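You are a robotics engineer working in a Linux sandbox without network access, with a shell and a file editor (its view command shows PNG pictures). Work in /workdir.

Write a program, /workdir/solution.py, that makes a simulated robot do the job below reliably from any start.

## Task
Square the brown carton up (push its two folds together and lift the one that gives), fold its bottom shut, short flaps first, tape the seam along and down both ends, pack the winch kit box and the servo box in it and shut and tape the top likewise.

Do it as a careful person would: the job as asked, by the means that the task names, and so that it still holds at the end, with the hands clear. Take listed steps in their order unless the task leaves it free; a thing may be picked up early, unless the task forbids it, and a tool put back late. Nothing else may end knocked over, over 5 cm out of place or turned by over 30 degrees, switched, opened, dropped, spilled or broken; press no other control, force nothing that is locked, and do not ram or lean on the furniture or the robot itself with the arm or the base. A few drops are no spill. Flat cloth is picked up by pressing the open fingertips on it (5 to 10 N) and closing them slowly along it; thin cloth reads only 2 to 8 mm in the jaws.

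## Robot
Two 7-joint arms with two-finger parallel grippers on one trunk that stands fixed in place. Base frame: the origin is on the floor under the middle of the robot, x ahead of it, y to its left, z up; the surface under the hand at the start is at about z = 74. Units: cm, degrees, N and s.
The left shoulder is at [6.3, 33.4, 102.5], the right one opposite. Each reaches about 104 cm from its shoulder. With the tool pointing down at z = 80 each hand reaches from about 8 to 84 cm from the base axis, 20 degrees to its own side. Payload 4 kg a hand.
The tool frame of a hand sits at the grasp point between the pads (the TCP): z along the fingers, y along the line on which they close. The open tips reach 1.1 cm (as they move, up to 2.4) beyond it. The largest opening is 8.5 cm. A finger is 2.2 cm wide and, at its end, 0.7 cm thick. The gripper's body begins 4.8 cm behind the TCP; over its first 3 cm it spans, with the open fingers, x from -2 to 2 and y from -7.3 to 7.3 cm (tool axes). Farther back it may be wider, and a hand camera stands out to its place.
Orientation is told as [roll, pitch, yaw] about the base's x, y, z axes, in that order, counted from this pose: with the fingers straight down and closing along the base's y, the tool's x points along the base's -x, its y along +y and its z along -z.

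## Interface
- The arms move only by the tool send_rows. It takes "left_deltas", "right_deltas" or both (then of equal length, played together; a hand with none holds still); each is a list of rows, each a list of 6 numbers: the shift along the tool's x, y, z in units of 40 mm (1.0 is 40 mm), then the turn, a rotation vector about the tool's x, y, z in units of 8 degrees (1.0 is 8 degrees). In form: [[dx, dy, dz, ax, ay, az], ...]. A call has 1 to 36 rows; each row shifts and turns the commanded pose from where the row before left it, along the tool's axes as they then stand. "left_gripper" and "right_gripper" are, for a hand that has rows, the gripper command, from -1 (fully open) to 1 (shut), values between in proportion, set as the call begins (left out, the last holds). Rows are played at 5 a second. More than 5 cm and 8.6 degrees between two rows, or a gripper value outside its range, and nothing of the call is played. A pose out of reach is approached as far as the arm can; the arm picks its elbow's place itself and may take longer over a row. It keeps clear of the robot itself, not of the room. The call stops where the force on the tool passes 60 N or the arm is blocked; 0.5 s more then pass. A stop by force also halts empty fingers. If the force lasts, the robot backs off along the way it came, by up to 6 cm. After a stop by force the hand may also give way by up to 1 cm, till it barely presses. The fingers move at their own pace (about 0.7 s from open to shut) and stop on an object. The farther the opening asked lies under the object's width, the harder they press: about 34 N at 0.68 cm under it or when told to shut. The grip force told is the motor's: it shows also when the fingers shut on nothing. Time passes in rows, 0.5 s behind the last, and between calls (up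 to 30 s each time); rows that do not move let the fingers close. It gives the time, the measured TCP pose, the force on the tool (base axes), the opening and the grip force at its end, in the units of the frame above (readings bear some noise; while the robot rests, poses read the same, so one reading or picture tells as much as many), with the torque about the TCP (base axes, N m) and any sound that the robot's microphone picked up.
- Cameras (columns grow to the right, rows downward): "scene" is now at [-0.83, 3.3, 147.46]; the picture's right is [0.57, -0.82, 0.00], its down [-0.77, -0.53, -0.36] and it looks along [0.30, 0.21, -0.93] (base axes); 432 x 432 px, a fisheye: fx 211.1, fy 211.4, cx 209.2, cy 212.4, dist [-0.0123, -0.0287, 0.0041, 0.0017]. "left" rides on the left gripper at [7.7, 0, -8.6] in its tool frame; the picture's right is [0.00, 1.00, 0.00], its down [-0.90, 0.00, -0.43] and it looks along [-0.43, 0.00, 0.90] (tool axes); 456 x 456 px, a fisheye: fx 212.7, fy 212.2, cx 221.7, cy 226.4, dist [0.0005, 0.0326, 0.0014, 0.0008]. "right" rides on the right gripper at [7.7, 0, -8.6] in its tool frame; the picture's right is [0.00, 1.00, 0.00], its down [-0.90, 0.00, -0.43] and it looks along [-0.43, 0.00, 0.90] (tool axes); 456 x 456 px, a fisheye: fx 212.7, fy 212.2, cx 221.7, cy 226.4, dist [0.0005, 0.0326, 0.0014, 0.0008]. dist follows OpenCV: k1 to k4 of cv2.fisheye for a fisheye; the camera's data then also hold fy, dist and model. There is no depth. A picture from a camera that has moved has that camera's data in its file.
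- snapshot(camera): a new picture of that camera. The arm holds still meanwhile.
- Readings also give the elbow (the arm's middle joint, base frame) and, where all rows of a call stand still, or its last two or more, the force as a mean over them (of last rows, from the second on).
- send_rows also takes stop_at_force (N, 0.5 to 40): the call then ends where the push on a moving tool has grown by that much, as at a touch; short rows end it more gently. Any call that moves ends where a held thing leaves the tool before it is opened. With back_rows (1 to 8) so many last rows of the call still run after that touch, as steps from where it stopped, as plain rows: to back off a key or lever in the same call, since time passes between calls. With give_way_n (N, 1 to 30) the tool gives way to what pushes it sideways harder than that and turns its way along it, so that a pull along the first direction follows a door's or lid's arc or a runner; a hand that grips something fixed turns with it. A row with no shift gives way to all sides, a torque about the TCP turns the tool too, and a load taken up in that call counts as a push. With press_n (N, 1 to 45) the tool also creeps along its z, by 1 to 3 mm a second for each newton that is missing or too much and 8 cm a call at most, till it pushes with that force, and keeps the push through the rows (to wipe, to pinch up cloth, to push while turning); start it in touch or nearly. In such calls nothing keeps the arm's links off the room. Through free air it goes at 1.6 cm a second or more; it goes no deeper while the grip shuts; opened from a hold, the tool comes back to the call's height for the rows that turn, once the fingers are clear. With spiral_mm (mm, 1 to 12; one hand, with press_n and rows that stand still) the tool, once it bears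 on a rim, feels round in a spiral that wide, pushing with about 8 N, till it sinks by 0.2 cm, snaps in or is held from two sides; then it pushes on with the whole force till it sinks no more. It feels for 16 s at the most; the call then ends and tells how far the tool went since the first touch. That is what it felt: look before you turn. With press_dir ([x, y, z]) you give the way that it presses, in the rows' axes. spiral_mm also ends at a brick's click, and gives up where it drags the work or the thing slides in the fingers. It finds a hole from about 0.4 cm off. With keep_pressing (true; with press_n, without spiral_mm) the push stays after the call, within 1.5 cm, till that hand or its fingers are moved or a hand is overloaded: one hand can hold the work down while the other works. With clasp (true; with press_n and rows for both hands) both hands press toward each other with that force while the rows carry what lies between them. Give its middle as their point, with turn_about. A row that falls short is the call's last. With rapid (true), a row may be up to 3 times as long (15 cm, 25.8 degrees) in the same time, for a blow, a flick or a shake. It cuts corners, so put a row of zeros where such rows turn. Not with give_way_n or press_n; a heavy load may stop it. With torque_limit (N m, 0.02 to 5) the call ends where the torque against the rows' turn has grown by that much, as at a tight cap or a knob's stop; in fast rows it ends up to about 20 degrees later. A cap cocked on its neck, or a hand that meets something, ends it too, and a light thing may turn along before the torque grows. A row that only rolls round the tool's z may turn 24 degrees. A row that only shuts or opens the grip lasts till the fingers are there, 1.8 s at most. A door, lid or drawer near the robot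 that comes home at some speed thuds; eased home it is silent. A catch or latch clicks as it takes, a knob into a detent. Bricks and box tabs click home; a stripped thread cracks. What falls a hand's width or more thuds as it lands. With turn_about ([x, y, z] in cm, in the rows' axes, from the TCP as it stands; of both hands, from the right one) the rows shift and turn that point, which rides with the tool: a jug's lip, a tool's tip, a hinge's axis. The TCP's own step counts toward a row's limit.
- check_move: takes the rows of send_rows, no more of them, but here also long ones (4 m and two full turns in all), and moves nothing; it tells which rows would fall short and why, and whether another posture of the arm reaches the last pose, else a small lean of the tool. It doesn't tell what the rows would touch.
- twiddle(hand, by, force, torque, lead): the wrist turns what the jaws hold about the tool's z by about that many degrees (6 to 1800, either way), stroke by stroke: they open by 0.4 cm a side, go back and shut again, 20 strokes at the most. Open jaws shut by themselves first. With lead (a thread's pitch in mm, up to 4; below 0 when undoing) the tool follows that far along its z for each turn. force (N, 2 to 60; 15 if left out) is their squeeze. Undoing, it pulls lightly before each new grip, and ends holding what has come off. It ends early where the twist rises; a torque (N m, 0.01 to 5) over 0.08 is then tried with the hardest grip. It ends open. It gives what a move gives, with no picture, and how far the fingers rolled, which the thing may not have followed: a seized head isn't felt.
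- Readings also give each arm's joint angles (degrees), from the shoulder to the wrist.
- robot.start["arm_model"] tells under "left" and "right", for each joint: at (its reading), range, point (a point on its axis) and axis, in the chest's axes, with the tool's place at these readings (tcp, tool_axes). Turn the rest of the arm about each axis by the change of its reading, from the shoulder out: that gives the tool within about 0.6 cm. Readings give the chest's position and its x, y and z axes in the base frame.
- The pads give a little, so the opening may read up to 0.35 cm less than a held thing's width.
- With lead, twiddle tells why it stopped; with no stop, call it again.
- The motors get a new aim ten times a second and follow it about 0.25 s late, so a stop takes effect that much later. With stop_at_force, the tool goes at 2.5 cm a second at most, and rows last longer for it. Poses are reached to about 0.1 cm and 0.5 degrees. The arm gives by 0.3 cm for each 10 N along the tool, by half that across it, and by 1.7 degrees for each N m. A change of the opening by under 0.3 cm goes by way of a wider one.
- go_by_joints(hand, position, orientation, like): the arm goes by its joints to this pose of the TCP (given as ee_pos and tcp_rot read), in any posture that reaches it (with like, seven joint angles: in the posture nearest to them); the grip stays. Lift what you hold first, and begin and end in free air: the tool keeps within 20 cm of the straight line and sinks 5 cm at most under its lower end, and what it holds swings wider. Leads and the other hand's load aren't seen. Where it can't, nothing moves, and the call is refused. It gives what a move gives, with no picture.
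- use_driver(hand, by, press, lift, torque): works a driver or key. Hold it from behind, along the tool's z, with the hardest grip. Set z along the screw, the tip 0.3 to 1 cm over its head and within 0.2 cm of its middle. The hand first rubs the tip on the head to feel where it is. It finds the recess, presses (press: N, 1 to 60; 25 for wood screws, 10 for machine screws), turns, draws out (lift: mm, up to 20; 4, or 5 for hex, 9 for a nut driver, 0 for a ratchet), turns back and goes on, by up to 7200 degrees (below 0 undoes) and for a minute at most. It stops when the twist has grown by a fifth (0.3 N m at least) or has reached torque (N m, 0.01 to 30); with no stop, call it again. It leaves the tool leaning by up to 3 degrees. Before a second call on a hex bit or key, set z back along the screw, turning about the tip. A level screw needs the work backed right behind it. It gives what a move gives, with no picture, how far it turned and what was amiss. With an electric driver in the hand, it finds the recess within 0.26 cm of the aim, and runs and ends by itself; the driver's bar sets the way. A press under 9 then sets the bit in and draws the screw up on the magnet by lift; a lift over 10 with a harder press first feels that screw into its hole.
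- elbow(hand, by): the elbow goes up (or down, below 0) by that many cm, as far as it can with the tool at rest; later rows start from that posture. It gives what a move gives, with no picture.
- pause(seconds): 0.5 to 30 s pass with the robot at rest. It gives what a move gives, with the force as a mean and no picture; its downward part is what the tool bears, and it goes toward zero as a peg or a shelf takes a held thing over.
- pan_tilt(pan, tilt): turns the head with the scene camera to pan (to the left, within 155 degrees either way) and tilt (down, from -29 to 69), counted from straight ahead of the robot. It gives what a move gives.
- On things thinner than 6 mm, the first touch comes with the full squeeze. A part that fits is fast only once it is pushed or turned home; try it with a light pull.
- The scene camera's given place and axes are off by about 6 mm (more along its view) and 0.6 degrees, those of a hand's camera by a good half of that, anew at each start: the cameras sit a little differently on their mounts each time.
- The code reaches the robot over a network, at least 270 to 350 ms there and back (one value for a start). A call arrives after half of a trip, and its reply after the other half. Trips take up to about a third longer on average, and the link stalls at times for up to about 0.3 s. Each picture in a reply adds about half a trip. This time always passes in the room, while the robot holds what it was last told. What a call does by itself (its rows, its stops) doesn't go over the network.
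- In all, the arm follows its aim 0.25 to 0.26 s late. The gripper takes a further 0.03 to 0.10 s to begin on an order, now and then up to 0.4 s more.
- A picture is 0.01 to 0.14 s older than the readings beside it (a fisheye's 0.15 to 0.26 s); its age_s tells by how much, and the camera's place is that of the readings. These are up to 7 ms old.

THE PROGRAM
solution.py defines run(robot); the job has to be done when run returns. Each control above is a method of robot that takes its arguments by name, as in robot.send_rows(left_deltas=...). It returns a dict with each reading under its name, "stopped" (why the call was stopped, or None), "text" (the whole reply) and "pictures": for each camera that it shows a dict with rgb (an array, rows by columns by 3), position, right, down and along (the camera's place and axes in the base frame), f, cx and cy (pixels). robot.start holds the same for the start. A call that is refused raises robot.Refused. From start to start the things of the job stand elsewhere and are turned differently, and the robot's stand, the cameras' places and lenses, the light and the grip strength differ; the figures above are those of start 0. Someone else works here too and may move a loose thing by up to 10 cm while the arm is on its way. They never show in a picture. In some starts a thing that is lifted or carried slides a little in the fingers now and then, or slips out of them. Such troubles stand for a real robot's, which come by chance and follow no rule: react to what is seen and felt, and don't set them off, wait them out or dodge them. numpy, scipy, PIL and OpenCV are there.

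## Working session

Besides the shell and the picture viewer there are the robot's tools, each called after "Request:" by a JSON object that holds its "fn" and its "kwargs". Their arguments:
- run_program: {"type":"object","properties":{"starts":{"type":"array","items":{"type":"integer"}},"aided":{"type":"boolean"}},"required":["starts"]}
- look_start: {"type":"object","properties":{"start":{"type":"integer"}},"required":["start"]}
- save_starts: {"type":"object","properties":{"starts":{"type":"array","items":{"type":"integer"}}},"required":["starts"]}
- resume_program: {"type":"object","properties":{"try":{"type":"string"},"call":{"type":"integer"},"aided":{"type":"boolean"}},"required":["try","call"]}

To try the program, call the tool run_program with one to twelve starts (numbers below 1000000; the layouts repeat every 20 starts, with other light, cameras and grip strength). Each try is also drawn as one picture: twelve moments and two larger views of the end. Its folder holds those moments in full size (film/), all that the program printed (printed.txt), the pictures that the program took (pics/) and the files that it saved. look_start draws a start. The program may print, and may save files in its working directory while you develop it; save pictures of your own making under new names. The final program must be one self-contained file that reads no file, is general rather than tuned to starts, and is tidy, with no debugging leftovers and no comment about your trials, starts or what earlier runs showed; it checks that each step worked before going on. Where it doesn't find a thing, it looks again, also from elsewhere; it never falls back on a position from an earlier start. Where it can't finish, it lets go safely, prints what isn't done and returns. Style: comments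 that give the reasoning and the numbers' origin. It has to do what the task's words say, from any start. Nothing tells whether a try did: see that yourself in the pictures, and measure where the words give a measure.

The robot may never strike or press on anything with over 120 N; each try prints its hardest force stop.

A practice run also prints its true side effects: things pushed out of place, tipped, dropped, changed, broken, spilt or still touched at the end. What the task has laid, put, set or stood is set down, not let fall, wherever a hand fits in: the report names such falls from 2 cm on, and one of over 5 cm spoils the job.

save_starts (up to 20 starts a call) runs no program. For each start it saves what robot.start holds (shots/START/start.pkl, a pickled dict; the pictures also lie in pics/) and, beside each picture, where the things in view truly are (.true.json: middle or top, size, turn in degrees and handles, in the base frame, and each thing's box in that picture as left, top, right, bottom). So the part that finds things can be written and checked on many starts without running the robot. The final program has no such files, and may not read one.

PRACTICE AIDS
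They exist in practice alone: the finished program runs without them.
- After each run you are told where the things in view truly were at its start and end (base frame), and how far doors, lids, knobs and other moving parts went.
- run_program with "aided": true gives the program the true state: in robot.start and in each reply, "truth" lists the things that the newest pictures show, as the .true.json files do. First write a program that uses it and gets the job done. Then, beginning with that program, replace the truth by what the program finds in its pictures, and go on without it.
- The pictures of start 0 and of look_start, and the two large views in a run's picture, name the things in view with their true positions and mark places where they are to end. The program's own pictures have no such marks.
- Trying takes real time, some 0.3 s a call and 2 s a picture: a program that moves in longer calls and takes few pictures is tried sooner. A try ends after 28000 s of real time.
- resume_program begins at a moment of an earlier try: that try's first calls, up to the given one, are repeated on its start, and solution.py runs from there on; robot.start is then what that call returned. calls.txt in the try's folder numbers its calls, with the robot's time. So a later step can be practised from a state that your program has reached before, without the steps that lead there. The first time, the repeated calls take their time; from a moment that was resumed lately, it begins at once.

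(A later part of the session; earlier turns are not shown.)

```bash
cd /workdir && ls && ls src dev && cat bd.sh last.sh lg.sh && cat src/p0_head.py src/p1_arm.py
```

```text
bd.sh
crop.py
dev
last.sh
lg.sh
mk.sh
mont.py
pics
runs
sheet.py
shots
solution.py
src
start0
tmp
vt.py
dev:
base.py
close.py
e1.py
e10.py
e11.py
e12.py
e13.py
e14.py
e15.py
e16.py
e17.py
e18.py
e19.py
e2.py
e20.py
e21.py
e22.py
e23.py
e24.py
e25.py
e26.py
e27.py
e28.py
e29.py
e3.py
e4.py
e5.py
e6.py
e7.py
e8.py
e9.py
flap.py
gun.py
kin.py
lay.py
nw.py
sq.py
turn.py
vis.py

src:
hook.py
p0_head.py
p1_arm.py
p2_hands.py
p3_things.py
p4_vision.py
x_cam.py
x_survey.py
#!/bin/bash
cd /workdir; cat src/p[0-9]*.py src/hook.py "$@" > solution.py && python3 -c "import ast;ast.parse(open('solution.py').read())"
#!/bin/bash
ls -d /workdir/runs/* | sort | tail -1
#!/bin/bash
date +%T; sed -e 's/[a-z]*[BT]=-*0 //g' $(/workdir/last.sh)/log.txt | grep -v '^STOP stopped in row .*changed' | cut -c1-${1:-260}
"""Erect a flat carton, tape its bottom, pack two boxes in it and tape its top.

Units are cm, degrees and N; places are in the robot's base frame.
"""
import itertools
import math
from collections import namedtuple

import cv2
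import numpy as np
from scipy.optimize import minimize
from scipy.spatial.transform import Rotation

X, Y, Z = np.eye(3)
LEFT, RIGHT = BOTH = ("left", "right")
SIDE = {LEFT: 1.0, RIGHT: -1.0}
TABLE = 74.0

Pose = namedtuple("Pose", "p R")


class Trouble(Exception):
    """A step did not go as planned; the caller may clear the hands and try again."""


# ------------------------------------------------------------------ geometry

def vec(*parts):
    return np.array(parts, float)


def unit(v):
    return np.asarray(v, float) / np.linalg.norm(v)


def sin(deg):
    return math.sin(math.radians(deg))


def cos(deg):
    return math.cos(math.radians(deg))


def wrap(deg, period=360.0):
    return (deg + period / 2) % period - period / 2


def heading(deg):
    """The level direction that is turned by deg from straight ahead."""
    return vec(cos(deg), sin(deg), 0)


def at_height(p, z):
    return vec(p[0], p[1], z)


def rot(axis, deg):
    x, y, z = axis
    c, s = cos(deg), sin(deg)
    k = 1 - c
    return np.array([[c + x * x * k, x * y * k - z * s, x * z * k + y * s],
                     [y * x * k + z * s, c + y * y * k, y * z * k - x * s],
                     [z * x * k - y * s, z * y * k + x * s, c + z * z * k]])


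def turn_of(R):
    """Rotation vector of R, in degrees."""
    v = vec(R[2, 1] - R[1, 2], R[0, 2] - R[2, 0], R[1, 0] - R[0, 1]) / 2
    s, c = np.linalg.norm(v), (np.trace(R) - 1) / 2
    if s < 1e-4:
        return np.degrees(v) if c > 0 else Rotation.from_matrix(R).as_rotvec(degrees=True)
    return v / s * math.degrees(math.atan2(s, c))


def frame(z, x):
    """Tool axes with the fingers along z and the camera's side as near to x as can be."""
    z = unit(z)
    x = unit(x - z * (x @ z))
    return np.column_stack([x, np.cross(z, x), z])


def leaning(inward, deg):
    """Tool axes with the fingers pointing down and by deg inward, the camera outside."""
    return frame(inward * sin(deg) - Z * cos(deg), -inward * cos(deg) - Z * sin(deg))


def shifted(pose, by):
    return Pose(pose.p + by, pose.R)


def between(a, b, step=4.0, turn=7.5, pivot=np.zeros(3)):
    """Poses from a (left out) to b; the point pivot (tool axes) goes in a straight line."""
    twist = turn_of(a.R.T @ b.R)
    angle = np.linalg.norm(twist)
    start, end = a.p + a.R @ pivot, b.p + b.R @ pivot
    way = np.linalg.norm(end - start) + math.radians(angle) * np.linalg.norm(pivot)
    count = max(1, math.ceil(way / step - 1e-6), math.ceil(angle / turn - 1e-6))
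    poses = []
    for u in np.arange(1, count + 1) / count:
        R = a.R @ rot(twist / angle, angle * u) if angle > 1e-6 else b.R
        poses.append(Pose(start + (end - start) * u - R @ pivot, R))
    return poses


def through(*poses, **pace):
    return [pose for a, b in zip(poses, poses[1:]) for pose in between(a, b, **pace)]


# ---------------------------------------------------------------- kinematics

class Arm:
    """One arm's kinematics, used to choose a posture that lasts through a whole step."""

    def __init__(self, start, hand):
        model, chest = start["arm_model"][hand], np.array(start["chest position"])
        self.side = SIDE[hand]
        self.zero = np.array(model["at"])
        self.low, self.high = np.array(model["range"]).T
        self.points = np.array(model["point"]) + chest
        self.axes = np.array([unit(axis) for axis in model["axis"]])
        tool_x, _, tool_z = np.array(model["tool_axes"])
        self.tool = Pose(np.array(model["tcp"]) + chest, frame(tool_z, tool_x))

    def forward(self, q):
        """The tool's pose, and a point and the direction of each joint's axis."""
        R, shift = np.eye(3), np.zeros(3)
        points, axes = np.empty((7, 3)), np.empty((7, 3))
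        for i, angle in enumerate(q - self.zero):
            points[i], axes[i] = R @ self.points[i] + shift, R @ self.axes[i]
            R = R @ rot(self.axes[i], angle)
            shift = points[i] - R @ self.points[i]
        return Pose(R @ self.tool.p + shift, R @ self.tool.R), points, axes

    def solve(self, pose, q, rounds=12):
        """Least joint motion from q to the pose, which is how the robot follows rows.

        Gives the angles, the joint points and the Jacobian, or None if out of reach.
        """
        for _ in range(rounds):
            tool, points, axes = self.forward(q)
            # Lengths count in units of the hand's 30 cm, to weigh like angles.
            error = np.r_[(pose.p - tool.p) / 30, np.radians(turn_of(pose.R @ tool.R.T))]
            J = np.vstack([np.cross(axes, tool.p - points).T / 30, axes.T])
            size = np.linalg.norm(error)
            if size < 3e-3:
                return q, points, J
            step = J.T @ np.linalg.solve(J @ J.T + 1e-3 * np.eye(6), error)
            q = q + np.degrees(step) * min(1.0, 0.5 / size)
        return None

    def margin(self, q):
        return min(np.min(q - self.low), np.min(self.high - q))

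    def postures(self, pose):
        """Postures at the pose, with the elbow swung round step by step, wrist bent either way."""
        seeds = (vec(0, 35, swing, 90, 0, 70, 0) for swing in (0, -60, 60))
        first = next(filter(None, (self.solve(pose, q, 60) for q in seeds)), None)
        found = [first[0]] if first else []
        for way in (1, -1) if first else ():
            q, _, J = first
            idle = np.linalg.svd(J)[2][-1] * way
            for _ in range(22):
                result = self.solve(pose, q + 14 * idle)
                if not result or result[1][3, 2] < TABLE + 20:
                    break
                q, _, J = result
                new = np.linalg.svd(J)[2][-1]
                idle = new if new @ idle > 0 else -new
                found.append(q)
        # Half turns of the joints on both sides of a hinge mirror that hinge's angle.
        found = [q if q[1] > 0 else q * [1, -1, 1, 1, 1, 1, 1] + [180, 0, 180, 0, 0, 0, 0]
                 for q in found]
        found += [q * [1, 1, 1, 1, 1, -1, 1] + [0, 0, 0, 0, 180, 0, 180] for q in found]
        return [q for q in map(wrap, found) if self.margin(q) > 1]

    def merit(self, q, path):
        """How well a posture lasts along a path; about the least joint margin in degrees."""
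        worst = 25.0
        for pose in path:
            result = self.solve(pose, q)
            if not result:
                return -math.inf
            q, points, _ = result
            ahead, out, up = points[3] * [1, self.side, 1]
            # The elbow stays up, clear of the head and of the other arm. The left one
            # also stays within the robot's own width: a wall may stand on that side.
            worst = min(worst, self.margin(q), 1.5 * (up - 95), 1.5 * (out - 8), 2 * ahead + 10,
                        4 * (46 - out) if self.side > 0 else worst)
        return worst

    def plan(self, path, now):
        """The best posture at the path's first pose, not needlessly far from the present one."""
        def worth(q):
            # Flipping the wrist swings the hand wide, so it has to bring a real gain.
            flip = 12 * (q[5] * now[5] < 0)
            return self.merit(q, path) - flip - 0.012 * np.abs(q - now).sum()
        return max(self.postures(path[0]), key=worth, default=None)
```

```bash
cd /workdir && cat src/p2_hands.py src/p3_things.py src/hook.py
```

```text
# -------------------------------------------------------------------- motion

DOWN = np.diag([-1.0, 1.0, -1.0])     # tool axes at roll, pitch and yaw 0
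OPEN, SHUT = 8.5, 0.0


def tip_length(gap):
    """How far the fingertips reach beyond the TCP; they swing back as they open."""
    return float(np.interp(gap, [0, 3, 5, 7, 8.5], [2.4, 2.3, 2.05, 1.6, 1.1]))


class Hands:
    """Moves the hands along poses in the base frame and keeps the newest readings."""

    def __init__(self, robot):
        self.robot = robot
        self.reading = robot.start
        self.arm = {hand: Arm(robot.start, hand) for hand in BOTH}
        self.aim = {hand: self.pose(hand) for hand in BOTH}
        self.loaded = set()           # hands that hold something
        self.heard = []

    def pose(self, hand):
        angles = self.reading[hand + "_tcp_rot"]
        return Pose(vec(*self.reading[hand + "_ee_pos"]),
                    Rotation.from_euler("xyz", angles, degrees=True).as_matrix() @ DOWN)

    def force(self, hand):
        return vec(*self.reading[hand + "_wrist_force"])

    def gap(self, hand):
        return self.reading[hand + "_finger_gap"]

    def joints(self, hand):
        return vec(*self.reading[hand + "_joint angles"])

    def call(self, name, keep=(), **arguments):
        """Calls the robot. Hands not named in keep take their next rows from where they are."""
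        try:
            self.reading = getattr(self.robot, name)(**arguments)
        except self.robot.Refused as refusal:
            raise Trouble(f"{name} was refused: {refusal}") from None
        for hand in BOTH:
            if hand not in keep or self.reading["stopped"]:
                self.aim[hand] = self.pose(hand)
        self.heard += [line for line in self.reading["text"].splitlines() if "heard" in line]
        return self.reading["stopped"]

    def rows(self, hand, path):
        poses = [self.aim[hand]] + path
        return [np.r_[a.R.T @ (b.p - a.p) / 4, turn_of(a.R.T @ b.R) / 8].tolist()
                for a, b in zip(poses, poses[1:])]

    def play(self, paths, gaps=None, **options):
        """Plays a path for one hand or both. Tells whether a wanted touch ended it."""
        count = max(map(len, paths.values()))
        paths = {hand: path + path[-1:] * (count - len(path)) for hand, path in paths.items()}
        feeling = "press_n" in options
        arguments = {hand + "_deltas": self.rows(hand, path[:36]) for hand, path in paths.items()}
        for hand, gap in (gaps or {}).items():
            arguments[hand + "_gripper"] = 1 - 2 * gap / OPEN
        stopped = self.call("send_rows", keep=() if feeling else paths, **arguments, **options)
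        if stopped and "left the tool" in stopped:
            if self.loaded & set(paths):
                raise Trouble("the load slipped out of the hand")
            # Empty fingers that come off a surface give the same stop: go on.
            return self.play({hand: self.rest_of(hand, path) for hand, path in paths.items()},
                             gaps, **options)
        if stopped:
            if "stop_at_force" in options:
                return True
            raise Trouble(stopped)
        for hand, path in paths.items() if not feeling else ():
            self.aim[hand] = path[:36][-1]
            miss = np.linalg.norm(self.pose(hand).p - self.aim[hand].p)
            # Unloaded, the hand is where it aims, so the sum of the rows cannot drift.
            if miss > 2.5 or hand not in self.loaded and np.linalg.norm(self.force(hand)) < 2.5:
                self.aim[hand] = self.pose(hand)
            if miss > 2.5:
                raise Trouble(f"the {hand} hand fell {miss:.0f} cm short")
        if count > 36:
            return self.play({hand: path[36:] for hand, path in paths.items()}, **options)
        return False

    def rest_of(self, hand, path):
        here = self.aim[hand]
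        nearest = np.argmin([np.linalg.norm(pose.p - here.p) for pose in path])
        return between(here, path[nearest]) + path[nearest + 1:]

    def move(self, goals, gaps=None, step=4.0, turn=7.5, **options):
        """Moves each hand straight to its goal, or through its list of goals."""
        paths = {hand: through(self.aim[hand], *(goal if isinstance(goal, list) else [goal]),
                               step=step, turn=turn) for hand, goal in goals.items()}
        return self.play(paths, gaps, **options)

    def shift(self, shifts, **options):
        return self.move({hand: shifted(self.aim[hand], by) for hand, by in shifts.items()},
                         **options)

    def jaws(self, gaps):
        self.play({hand: [self.aim[hand]] for hand in gaps}, gaps)

    def press(self, hand, path, direction, force, **options):
        """Follows the path while pushing along direction (base axes) with that force."""
        self.play({hand: path}, press_n=force,
                  press_dir=(self.aim[hand].R.T @ direction).tolist(), **options)

    def enter(self, hand, *poses):
        """Goes by the joints to the first pose, in a posture fit for the others too."""
        path = [poses[0]] + through(*poses, step=9, turn=18)
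        posture = self.arm[hand].plan(path, self.joints(hand))
        if posture is None:
            raise Trouble(f"the {hand} hand cannot reach {np.round(poses[0].p)}")
        angles = Rotation.from_matrix(poses[0].R @ DOWN).as_euler("xyz", degrees=True)
        stopped = self.call("go_by_joints", hand=hand, position=poses[0].p.tolist(),
                            orientation=angles.tolist(), like=posture.tolist())
        if stopped:
            raise Trouble(stopped)

    def picture(self, camera):
        return self.robot.snapshot(camera=camera)["pictures"][camera]


# ---------------------------------------------------------------- the things

# Colour classes of a pixel. HIDDEN is the robot itself or outside the picture.
HIDDEN, PLAIN, BRIGHT, SHADE, DARK, BROWN, RED, GREEN, BLUE, TEAL = range(10)


def evidence(votes):
    """What a pixel of each class says for a part being there; -1 unless votes names it."""
    table = np.full(10, -1.0, np.float32)
    for colour, vote in {HIDDEN: 0, **votes}.items():
        table[colour] = vote
    return table


def block(x, y, z):
    """The six faces of a block that spans these three ranges."""
    corners = np.array(list(itertools.product(x, y, z)), float)
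    return list(corners[[[0, 1, 3, 2], [4, 5, 7, 6], [0, 1, 5, 4],
                         [2, 3, 7, 6], [0, 2, 6, 4], [1, 3, 7, 5]]])


class Place(namedtuple("Place", "x y yaw")):
    """Where a thing stands on the table, and the heading of its own x axis."""

    @property
    def along(self):
        return heading(self.yaw)

    @property
    def across(self):
        return heading(self.yaw + 90)

    def point(self, along=0.0, across=0.0, up=0.0):
        return vec(self.x, self.y, TABLE + up) + self.along * along + self.across * across

    def turned_near(self, yaw):
        """The same place for a thing that looks alike after half a turn."""
        return self._replace(yaw=yaw + wrap(self.yaw - yaw, 180))

    def distance(self, other):
        return math.hypot(self.x - other.x, self.y - other.y)


# parts: (evidence, faces) pairs; a later part covers an earlier one. The faces are in the
# thing's own axes, with z from the table up. patch: the height and the width of its
# colour's patch, where a search sets out from. period: the turn that leaves it alike.
Shape = namedtuple("Shape", "name parts colour patch period glossy")

# The carton, measured between the middles of its 0.35 cm card.
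LENGTH, WIDTH, DEPTH, FLAP, CARD = 22.3, 15.35, 10.1, 7.5, 0.35
CARD_EVIDENCE = evidence({BROWN: 1, DARK: 0, BRIGHT: -0.6, RED: 0, GREEN: 0, BLUE: 0})
TUBE = DEPTH / 2 + FLAP               # half its length with the flaps straight out


def carton_shape(faces, height):
    return Shape("carton", [(CARD_EVIDENCE, faces)], BROWN, (height, 20), 180, False)


def flat_carton():
    """Its x axis runs from fold to fold."""
    half = (LENGTH + WIDTH) / 2 - CARD
    return carton_shape(block((-half, half), (-TUBE, TUBE), (0, 0.9)), 0.9)


def lying_carton(corner=90.0):
    """A tube on a long wall, x across that wall; corner is its inner angle at the +x edge."""
    lean = vec(-cos(corner), 0, sin(corner)) * WIDTH
    low = [vec(s * LENGTH / 2, 0, CARD / 2) for s in (1, -1)]
    ring = [low[0], low[0] + lean, low[1] + lean, low[1]]
    return carton_shape([np.array([a - Y * TUBE, a + Y * TUBE, b + Y * TUBE, b - Y * TUBE])
                         for a, b in zip(ring, ring[1:] + ring[:1])], WIDTH / 2)


def rim_height(on_flaps):
    """Height over the table of the top of a standing carton's walls."""
    return DEPTH + (FLAP if on_flaps else CARD)


def standing_carton(on_flaps, short=0.0, long=0.0):
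    """x along the seam; the upper flaps are folded inward by short and long degrees."""
    rim, faces = rim_height(on_flaps), []
    for out, half, side, fold in ((X, LENGTH / 2, Y * WIDTH / 2, short),
                                  (Y, WIDTH / 2, X * LENGTH / 2, long)):
        for sign in (1, -1):
            foot = sign * out * (half + CARD / 2)
            hinge = foot + Z * rim
            tip = hinge + FLAP * (Z * cos(fold) - sign * out * sin(fold))
            faces += [np.array([a - side, a + side, b + side, b - side])
                      for a, b in ((foot, hinge), (hinge, tip))]
    return carton_shape(faces, rim / 2 + 2)


def box_shape(name, colour, length, width, height):
    """A coloured box; a white strip takes up a third of its top. Its gloss may glare."""
    body = block((-length / 2, length / 2), (-width / 2, width / 2), (0, height))
    strip = block((-length / 2, length / 2), (-width / 2, -width / 6), (height, height))[-1:]
    return Shape(name, [(evidence({colour: 1, DARK: 0.5, SHADE: 0, BRIGHT: -0.1, TEAL: 0}), body),
                        (evidence({BRIGHT: 0.5, PLAIN: -0.1, SHADE: -0.5}), strip)],
                 colour, (0.7 * height, width), 360, True)


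Box = namedtuple("Box", "length width height shape")
WINCH = Box(12.0, 5.5, 4.4, box_shape("winch kit box", GREEN, 12.0, 5.5, 4.4))
SERVO = Box(7.5, 5.0, 3.6, box_shape("servo box", BLUE, 7.5, 5.0, 3.6))

# The tape gun, lying on its side: x from the handle to the roller, measured from its middle.
HUB = vec(3.65, 0.9, 5.5)
GUN = Shape("tape gun",
            [(evidence({RED: 1, DARK: 0, BRIGHT: -0.5, BROWN: -0.5}),
              block((-15.35, -2.6), (-2.8, -0.6), (1.4, 4.4))),
             (evidence({RED: 1, DARK: 0, BRIGHT: -0.3}),
              [np.array([HUB + 3.8 * heading(a) for a in range(0, 360, 20)])])],
            RED, (4.5, 16), 360, False)


# ======================= DEV HOOK =======================
import pickle, time as _time, traceback, base64
np.set_printoptions(precision=2, suppress=True, linewidth=200)
def log(*a): print(*a, file=open('log.txt', 'a'))
class Spy:
    def __init__(s, r, n0=0):
        s._r = r; s.start = r.start; s.Refused = r.Refused; s.n = n0; s.last = r.start; s.tag = ''; s.truth = {}; s.verbose = True
        if 'arm_model' not in s.start: s.start = dict(s.start); s.start.update(ARM0)
    def __getattr__(s, name):
        f = getattr(s._r, name)
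        def g(**k):
            try: r = f(**k)
            except s.Refused as e: log('REFUSED', name, e); raise
            s.n += 1
            if 'left_ee_pos' in r: s.last = r
            if name == 'snapshot':
                tr = r.get('truth'); tr = tr['things'] if isinstance(tr, dict) else tr
                T = {t['name']: t for t in tr or []}; s.truth.update(T); s.seen = T
                pic = r['pictures'][k['camera']]
                pickle.dump(dict(pic=pic, truth=T, cam=k['camera'], tag=s.tag, reading={a: b for a, b in s.last.items() if a.startswith(('left_', 'right_', 'time'))}), open(f"v{s.n:03d}_{s.tag}_{k['camera']}.pkl", 'wb'))
            elif s.verbose:
                hs = [h for h in BOTH if h + '_deltas' in k or k.get('hand') == h]
                o = ' '.join(f'{a}={b}' for a, b in k.items() if a in ('press_n', 'stop_at_force', 'clasp', 'keep_pressing'))
                t = f"  #{s.n} {r.get('time_s', 0):.0f}s {name[:4]}{len(k.get(hs[0] + '_deltas', [])) if hs else ''} {o}"
                for h in hs:
                    t += f" {h[0].upper()}{np.round(r[h + '_ee_pos'], 1).tolist()} F{r[h + '_wrist_force']} g{r[h + '_finger_gap']} q{np.round(r[h + '_joint angles']).astype(int).tolist()}".replace(', ', ',')
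                ex = [l for l in r.get('text', '').split('\n') if l.strip() and not l.startswith(('left_', 'right_', 'time_s', 'chest', 'head', 'truth', 'left joints', 'right joints', 'stops so far'))]
                log(t, ('!! ' + ' | '.join(ex)[:230]) if ex else '')
            return r
        return g
def truth_line(T):
    s = ''
    for n, t in sorted(T.items()):
        if 'now' in t and n.startswith('brown') and abs(t['now']) > 2: s += n.replace('brown carton ', '').replace(' flap', '').replace('bottom', 'B').replace('top', 'T').replace(' wall', 'W').replace(' ', '') + f"={t['now']:.0f} "
    for n in ('brown carton', 'red tape gun', 'winch kit box', 'servo box'):
        if n in T: t = T[n]; s += f"| {n[:3]} {t['centre']} y{t['yaw']:.0f} t{t['tilt']} "
    return s
ARM0={'arm_model': {'left': {'at': [0.3, 34.49, -42.75, 70.79, 22.79, 83.01, 139.45], 'range': [[-175.0, 175.0], [-126.0, 126.0], [-175.0, 175.0], [2.0, 145.0], [-175.0, 175.0], [-117.0, 117.0], [-175.0, 175.0]], 'point': [[6.0, 33.0, -12.84], [6.0, 33.54, 0.0], [17.92, 34.11, 17.34], [29.47, 33.58, 34.92], [44.84, 19.67, 32.64], [52.82, 12.83, 31.35], [52.81, 12.81, 14.6]], 'axis': [[0.0, 0.0, -1.0], [0.0053, 1.0, 0.0], [0.5663, -0.003, 0.8242], [0.5634, 0.7313, -0.3844], [0.7544, -0.645, -0.1215], [0.6498, 0.7601, 0.0], [0.0001, -0.0001, -1.0]], 'slides': [False, False, False, False, False, False, False], 'tcp': [52.81, 12.81, 0.4], 'tool_axes': [[-1.0, -0.0004, -0.0001], [-0.0004, 1.0, -0.0001], [0.0001, -0.0001, -1.0]]}, 'right': {'at': [-39.38, 32.76, -79.32, 84.62, 32.15, 88.76, 141.26], 'range': [[-175.0, 175.0], [-126.0, 126.0], [-175.0, 175.0], [2.0, 145.0], [-175.0, 175.0], [-117.0, 117.0], [-175.0, 175.0]], 'point': [[6.0, -33.0, -12.84], [5.66, -33.42, 0.0], [14.05, -41.13, 17.69], [22.52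, -47.93, 35.72], [38.44, -34.46, 35.63], [46.69, -27.82, 35.41], [46.7, -27.8, 18.66]], 'axis': [[0.0, 0.0, 1.0], [0.6344, 0.773, 0.0], [-0.4182, 0.3433, -0.841], [-0.5212, 0.6675, 0.5317], [-0.7799, -0.6256, 0.0209], [-0.6257, 0.78, -0.0003], [-0.0008, -0.0002, 1.0]], 'slides': [False, False, False, False, False, False, False], 'tcp': [46.71, -27.8, 4.46], 'tool_axes': [[-1.0, 0.0, -0.0008], [0.0, 1.0, 0.0002], [0.0008, 0.0002, -1.0]]}}, 'chest position': [0.0, -0.01, 102.48]}
```

```bash
cd /workdir && cat src/p4_vision.py && cat vt.py
```

```text
# -------------------------------------------------------------------- vision

def colour_classes(rgb, table):
    """Classes by hue, saturation and brightness, all relative to the table's own colour."""
    hue, saturation, value = cv2.split(cv2.cvtColor(rgb / table.astype(np.float32),
                                                    cv2.COLOR_RGB2HSV))
    classes = np.select([value < 0.42, value < 0.72, value < 1.13], [DARK, SHADE, PLAIN], BRIGHT)
    burnt = rgb[..., :2].min(axis=2) > 250
    classes[burnt] = BRIGHT
    # The table's saturation stays under 0.1. Card has 0.42, so its edge lies at half of
    # that, but it pales where the picture is burnt out. In the dark, noise looks like colour.
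    floor = np.where(value < 0.42, 0.3, 0.14) + (value < 0.14)
    card = np.where(burnt, 0.09, floor + 0.07)
    for colour, low, high, least in ((RED, -25, 17, floor), (BROWN, 17, 68, card),
                                     (GREEN, 68, 162, floor), (TEAL, 162, 192, floor),
                                     (BLUE, 192, 270, floor)):
        classes[(saturation > least) & ((hue - low) % 360 < high - low)] = colour
    return classes.astype(np.uint8)


class View:
    """A fisheye picture, with the robot's own parts masked out."""

    def __init__(self, camera, picture, balls):
        self.camera, self.rgb = camera, picture["rgb"]
        self.position = vec(*picture["position"])
        self.axes = np.array([picture[name] for name in ("right", "down", "along")], float)
        self.focal, self.centre = vec(picture["f"], picture["fy"]), vec(picture["cx"], picture["cy"])
        self.bend = np.r_[picture["dist"][::-1], 1.0]
        self.table = None
        self.clear = np.zeros(self.rgb.shape[:2], np.uint8)
        middle = self.rgb.shape[0] // 2
        cv2.circle(self.clear, (middle, middle), int(1.03 * middle), 1, -1)
        if camera != "scene":
            self.clear[self.own_fingers()] = 0
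        for centre, radius in balls:
            way = centre - self.position
            distance = np.linalg.norm(way)
            if distance > 2.5 * radius and way @ self.axes[2] > 0.2 * distance:
                size = 1.15 * self.focal[0] * math.asin(radius / distance)
                cv2.circle(self.clear, tuple(map(int, self.project(centre))), int(size), 0, -1)

    def own_fingers(self):
        """The black fingers: the dark, colourless patch that rises from the lower edge."""
        smooth = cv2.blur(self.rgb, (3, 3)).astype(int)
        height, width = smooth.shape[:2]
        base = smooth[-40:-10, width // 2 - 60:width // 2 + 60].max(axis=2)
        dark = (smooth.max(axis=2) < 35 + 2.2 * np.median(base)) & (np.ptp(smooth, axis=2) < 20)
        dark[:height // 2] = False
        _, labels = cv2.connectedComponents(dark.astype(np.uint8))
        fingers = dark & (labels == labels[-25, width // 2])
        return cv2.dilate(fingers.astype(np.uint8), np.ones((7, 7), np.uint8)) > 0

    def project(self, points):
        local = (points - self.position) @ self.axes.T
        off = np.hypot(local[..., 0], local[..., 1]) + 1e-9
        angle = np.arctan2(off, local[..., 2])
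        angle = angle * np.where(angle < 1.3, np.polyval(self.bend, angle ** 2), 2)
        return self.centre + self.focal * local[..., :2] * (angle / off)[..., None]

    def sample(self, points):
        """Colours at a grid of points in the room, and which of them are in clear view."""
        pixels = self.project(points).astype(np.float32)
        return (cv2.remap(self.rgb, pixels, None, cv2.INTER_LINEAR),
                cv2.remap(self.clear, pixels, None, cv2.INTER_NEAREST) > 0)

    def classes(self, points):
        rgb, clear = self.sample(points)
        return colour_classes(rgb, self.table) * clear

    def table_colour(self):
        """The usual colour of what is bright and nearly grey in the middle of the table."""
        rgb, clear = self.sample(level_grid((36, 66), (-55, 35), TABLE, 1.0))
        rgb = rgb[clear].astype(float)
        grey = rgb[(rgb.max(axis=1) > 80) & (np.ptp(rgb, axis=1) < 0.22 * rgb.max(axis=1))]
        return np.median(grey, axis=0) if len(grey) > 100 else vec(190, 190, 190)


def level_grid(xs, ys, z, step):
    x, y = np.meshgrid(np.arange(*xs, step), np.arange(*ys, step), indexing="ij")
    return np.dstack([x, y, np.full(x.shape, z)])


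class Window:
    """The part of a view around a thing, redrawn as a pinhole picture so edges are straight."""

    SIZE = 280

    def __init__(self, view, shape, place):
        corners = np.vstack([face for _, faces in shape.parts for face in faces])
        middle = place.point(up=corners[:, 2].max() / 2)
        radius = np.linalg.norm(corners - Z * corners[:, 2].max() / 2, axis=1).max() + 6
        self.view, self.distance = view, np.linalg.norm(middle - view.position)
        self.axes = frame(middle - view.position, view.axes[0]).T
        half = math.tan(min(math.asin(min(radius / self.distance, 1)), 1.0))
        self.focal = self.SIZE / 2 / half
        steps = (np.arange(self.SIZE) - self.SIZE / 2) / self.focal
        rays = np.dstack([*np.meshgrid(steps, steps), np.ones((self.SIZE, self.SIZE))])
        self.classes = view.classes(view.position + rays @ self.axes)
        # A blur of 0.25 cm lets views that disagree a little settle on their mean.
        blur = 0.25 * self.focal / self.distance
        self.votes = [cv2.GaussianBlur(votes[self.classes], (0, 0), blur)
                      for votes, _ in shape.parts]
        self.cell = (self.distance / self.focal) ** 2

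    def trust(self, shape):
        """A mounting error grows with the distance; gloss glares when seen from straight above."""
        slant = math.degrees(math.acos(-self.axes[2, 2]))
        glare = np.interp(slant, [20, 33], [0.03, 1]) if shape.glossy else 1
        return glare * (0.4 if self.view.table.min() > 250 else 1) / (self.distance + 15) ** 2

    def outline(self, shape, pose):
        """Which part of the shape each pixel would show; 0 for none."""
        image = np.zeros((self.SIZE, self.SIZE), np.uint8)
        R, shift = self.axes @ pose.R, self.axes @ (pose.p - self.view.position)
        for number, (_, faces) in enumerate(shape.parts, 1):
            local = np.array(faces) @ R.T + shift
            pixels = self.SIZE / 2 + self.focal * local[..., :2] / np.maximum(local[..., 2:], 1)
            for face in np.rint(16 * pixels).astype(np.int32):
                cv2.fillConvexPoly(image, face, number, cv2.LINE_8, 4)
        return image

    def score(self, shape, pose):
        """The evidence inside the outline, in square cm."""
        image = self.outline(shape, pose)
        return self.cell * sum(float(np.vdot(votes, (image == number).astype(np.float32)))
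                               for number, votes in enumerate(self.votes, 1))

    def seen(self, shape, pose):
        """The area of the outline that is in clear view."""
        return self.cell * np.count_nonzero(self.outline(shape, pose) * self.classes)


def standing_at(place):
    return Pose(place.point(), rot(Z, place.yaw))


def climb(score, start, steps, fineness):
    """The values near start with the best score."""
    start, steps = vec(*start), vec(*steps)
    simplex = np.vstack([np.zeros(len(start)), np.eye(len(start))])
    best = minimize(lambda u: -score(start + u * steps), simplex[0], method="Nelder-Mead",
                    options={"initial_simplex": simplex, "xatol": fineness, "fatol": math.inf})
    return start + best.x * steps


def mounting_error(view, tool):
    """How far a hand's camera sits from its given place, in tool axes.

    The outline of the open fingertips is known (2.2 by 0.7 cm; their rounded end shows 0.9
    beyond the TCP), so the error is the shift that lays this outline on the edge from black to bright.
    """
    corners = np.array([[1.1, 4.95, 0.1], [1.1, 4.95, 0.9], [1.1, 4.25, 0.9],
                        [-1.1, 4.25, 0.9], [-1.1, 4.25, -1.8]])
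    sides = np.array([np.linspace(a, b, 8)[1:-1] for a, b in zip(corners, corners[1:])])
    sides = np.vstack([sides, (sides * [1, -1, 1])[:, ::-1]])
    light = cv2.GaussianBlur(view.rgb.max(axis=2).astype(np.float32), (0, 0), 1.2)

    def contrast(error):
        pixels = view.project((sides - error) @ tool.R.T + tool.p)
        out = (pixels[:, -1:] - pixels[:, :1])[..., ::-1] * [-1, 1]
        out *= 2 / np.linalg.norm(out, axis=-1, keepdims=True)
        outside, inside = (cv2.remap(light, spots.astype(np.float32), None, cv2.INTER_LINEAR)
                           for spots in (pixels + out, pixels - out))
        return np.mean(outside - inside)

    coarse = max(itertools.product(np.arange(-0.9, 1, 0.2), repeat=3), key=contrast)
    return climb(contrast, coarse, (0.1, 0.1, 0.1), 0.1)


class Sight:
    """Fits the outlines of known shapes to a few views of one moment."""

    def __init__(self, views):
        self.views = views

    def windows(self, shape, place):
        windows = [Window(view, shape, place) for view in self.views]
        return [(window, window.trust(shape)) for window in windows]

    @staticmethod
    def score(windows, shape, place):
        pose = standing_at(place)
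        return sum(weight * window.score(shape, pose) for window, weight in windows)

    def fit(self, shape, guess, turns=(0,)):
        """The place near the guess, and the share of the outline that agrees (up to 1)."""
        def score(place):
            return self.score(windows, shape, Place(*place))

        windows = self.windows(shape, guess)
        starts = [guess._replace(yaw=guess.yaw + turn) for turn in turns]
        place = Place(*max((climb(score, start, (2.5, 2.5, 12), 0.1) for start in starts), key=score))
        if place.distance(guess) > 2:
            windows = self.windows(shape, place)
        place = Place(*climb(score, place, (0.6, 0.6, 2), 0.03))
        seen = sum(weight * window.seen(shape, standing_at(place)) for window, weight in windows)
        return place, score(place) / max(seen, 1e-9)

    def search(self, shape):
        """Fits the shape, turned every way, at the largest patch of its colour on the table."""
        height, size = shape.patch
        grid = level_grid((16, 84), (-84, 48), TABLE + height, 0.5)
        votes = 0.0
        for view in self.views:
            classes = view.classes(grid)
            near = 1 / (np.linalg.norm(grid - view.position, axis=2) + 40) ** 2
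            votes += near * np.select([classes == shape.colour, classes == HIDDEN], [1, 0], -0.2)
        density = cv2.GaussianBlur(votes, (0, 0), 0.7 * size)
        x, y, _ = grid[np.unravel_index(density.argmax(), density.shape)]
        return self.fit(shape, Place(x, y, 0.0), range(0, shape.period, 30))

    def best_angle(self, shape_at, place, angles):
        """Of a family of shapes, the angle that fits best at this place."""
        windows = self.windows(shape_at(angles[0]), place)
        return max(angles, key=lambda angle: self.score(windows, shape_at(angle), place))

    def table_edge(self):
        """How far ahead the table begins: the floor before it is much darker than its top."""
        view = self.views[0]
        grid = level_grid((8, 48), (-30, 10), TABLE, 0.5)
        rgb, clear = view.sample(grid)
        lit = ((rgb / view.table).max(axis=2) > 0.7) & clear
        share = lit.sum(axis=1) / np.maximum(clear.sum(axis=1), 1)
        return grid[np.flatnonzero(share < 0.5).max(initial=0), 0, 0]


def robot_balls(hands, camera):
    """Balls that cover the arms, save the camera's own hand."""
    balls = []
    for hand in BOTH:
        tool, points, _ = hands.arm[hand].forward(hands.joints(hand))
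        chain = [points[1], points[3], points[5], tool.p - 12 * tool.R[:, 2]]
        if hand == camera:
            chain.pop()
        else:
            spread = 1 + hands.gap(hand) / 2
            balls += [(tool.p + tool.R @ offset, radius) for offset, radius in (
                (vec(7.7, 0, -9.5), 3.5), (vec(0, 3.5, -6), 4), (vec(0, -3.5, -6), 4),
                (vec(0, spread, -1.5), 2.6), (vec(0, -spread, -1.5), 2.6),
                (vec(0, spread - 0.5, 1), 1.8), (vec(0, 0.5 - spread, 1), 1.8))]
        balls += [(a + (b - a) * u, 5.3) for a, b in zip(chain, chain[1:])
                  for u in np.linspace(0, 1, 10)]
    return balls

"""offline vision test helpers"""
import sys,pickle,glob,time,types
import numpy as np,cv2
from PIL import Image
src=''.join(open(f).read() for f in sorted(glob.glob('/workdir/src/p[0-9]*.py')))+open('/workdir/src/hook.py').read()
exec(compile(src,'sol','exec'))
class FakeHands(Hands):
    def __init__(s,reading): s.reading=reading; s.arm={h:Arm(ARM0,h) for h in BOTH}
def load(files,tables=None):
    vs=[];T={}
    for f in files:
        d=pickle.load(open(f,'rb')); v=View(d['cam'],d['pic'],robot_balls(FakeHands(d['reading']),d['cam'])); v.table=tables[d['cam']] if tables else v.table_colour(); vs.append(v); T.update(d['truth'])
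    return vs,T
PAL=np.array([[255,0,255],[128,128,128],[255,255,255],[80,80,80],[30,30,30],[200,140,60],[255,0,0],[0,200,0],[0,0,255],[0,180,180]],np.uint8)
def cls(v): return PAL[colour_classes(v.rgb,v.table)*v.clear]
def draw(v,shape,place,im=None):
    im=v.rgb.copy() if im is None else im; P=standing_at(place)
    for _,faces in shape.parts:
        for f in faces:
            pts=np.vstack([np.linspace(a,b,8) for a,b in zip(f,np.roll(f,-1,0))])@P.R.T+P.p
            cv2.polylines(im,[np.rint(v.project(pts)*16).astype(np.int32)],True,(255,0,255),1,cv2.LINE_AA,4)
    return im
def sheet(ims,cols,out='/workdir/tmp/a.png',s=440):
    ims=[cv2.resize(i,(s,s),interpolation=cv2.INTER_AREA) for i in ims]
    while len(ims)%cols: ims.append(ims[0]*0)
    Image.fromarray(np.vstack([np.hstack(ims[i:i+cols]) for i in range(0,len(ims),cols)])).save(out)
def flat_truth(T):
    t=T['brown carton inside']; yaw=t['yaw']; ef=heading(yaw+90); el=np.cross(Z,ef); c=vec(*t['top'])+ef*4.5-el*7.5
    return Place(c[0],c[1],yaw)
def tp(t): return Place(*t['centre'][:2],t['yaw'])
def err(p,t,per=360): return f"{p.x-t.x:5.2f} {p.y-t.y:5.2f} {wrap(p.yaw-t.yaw,per):5.1f}"
```

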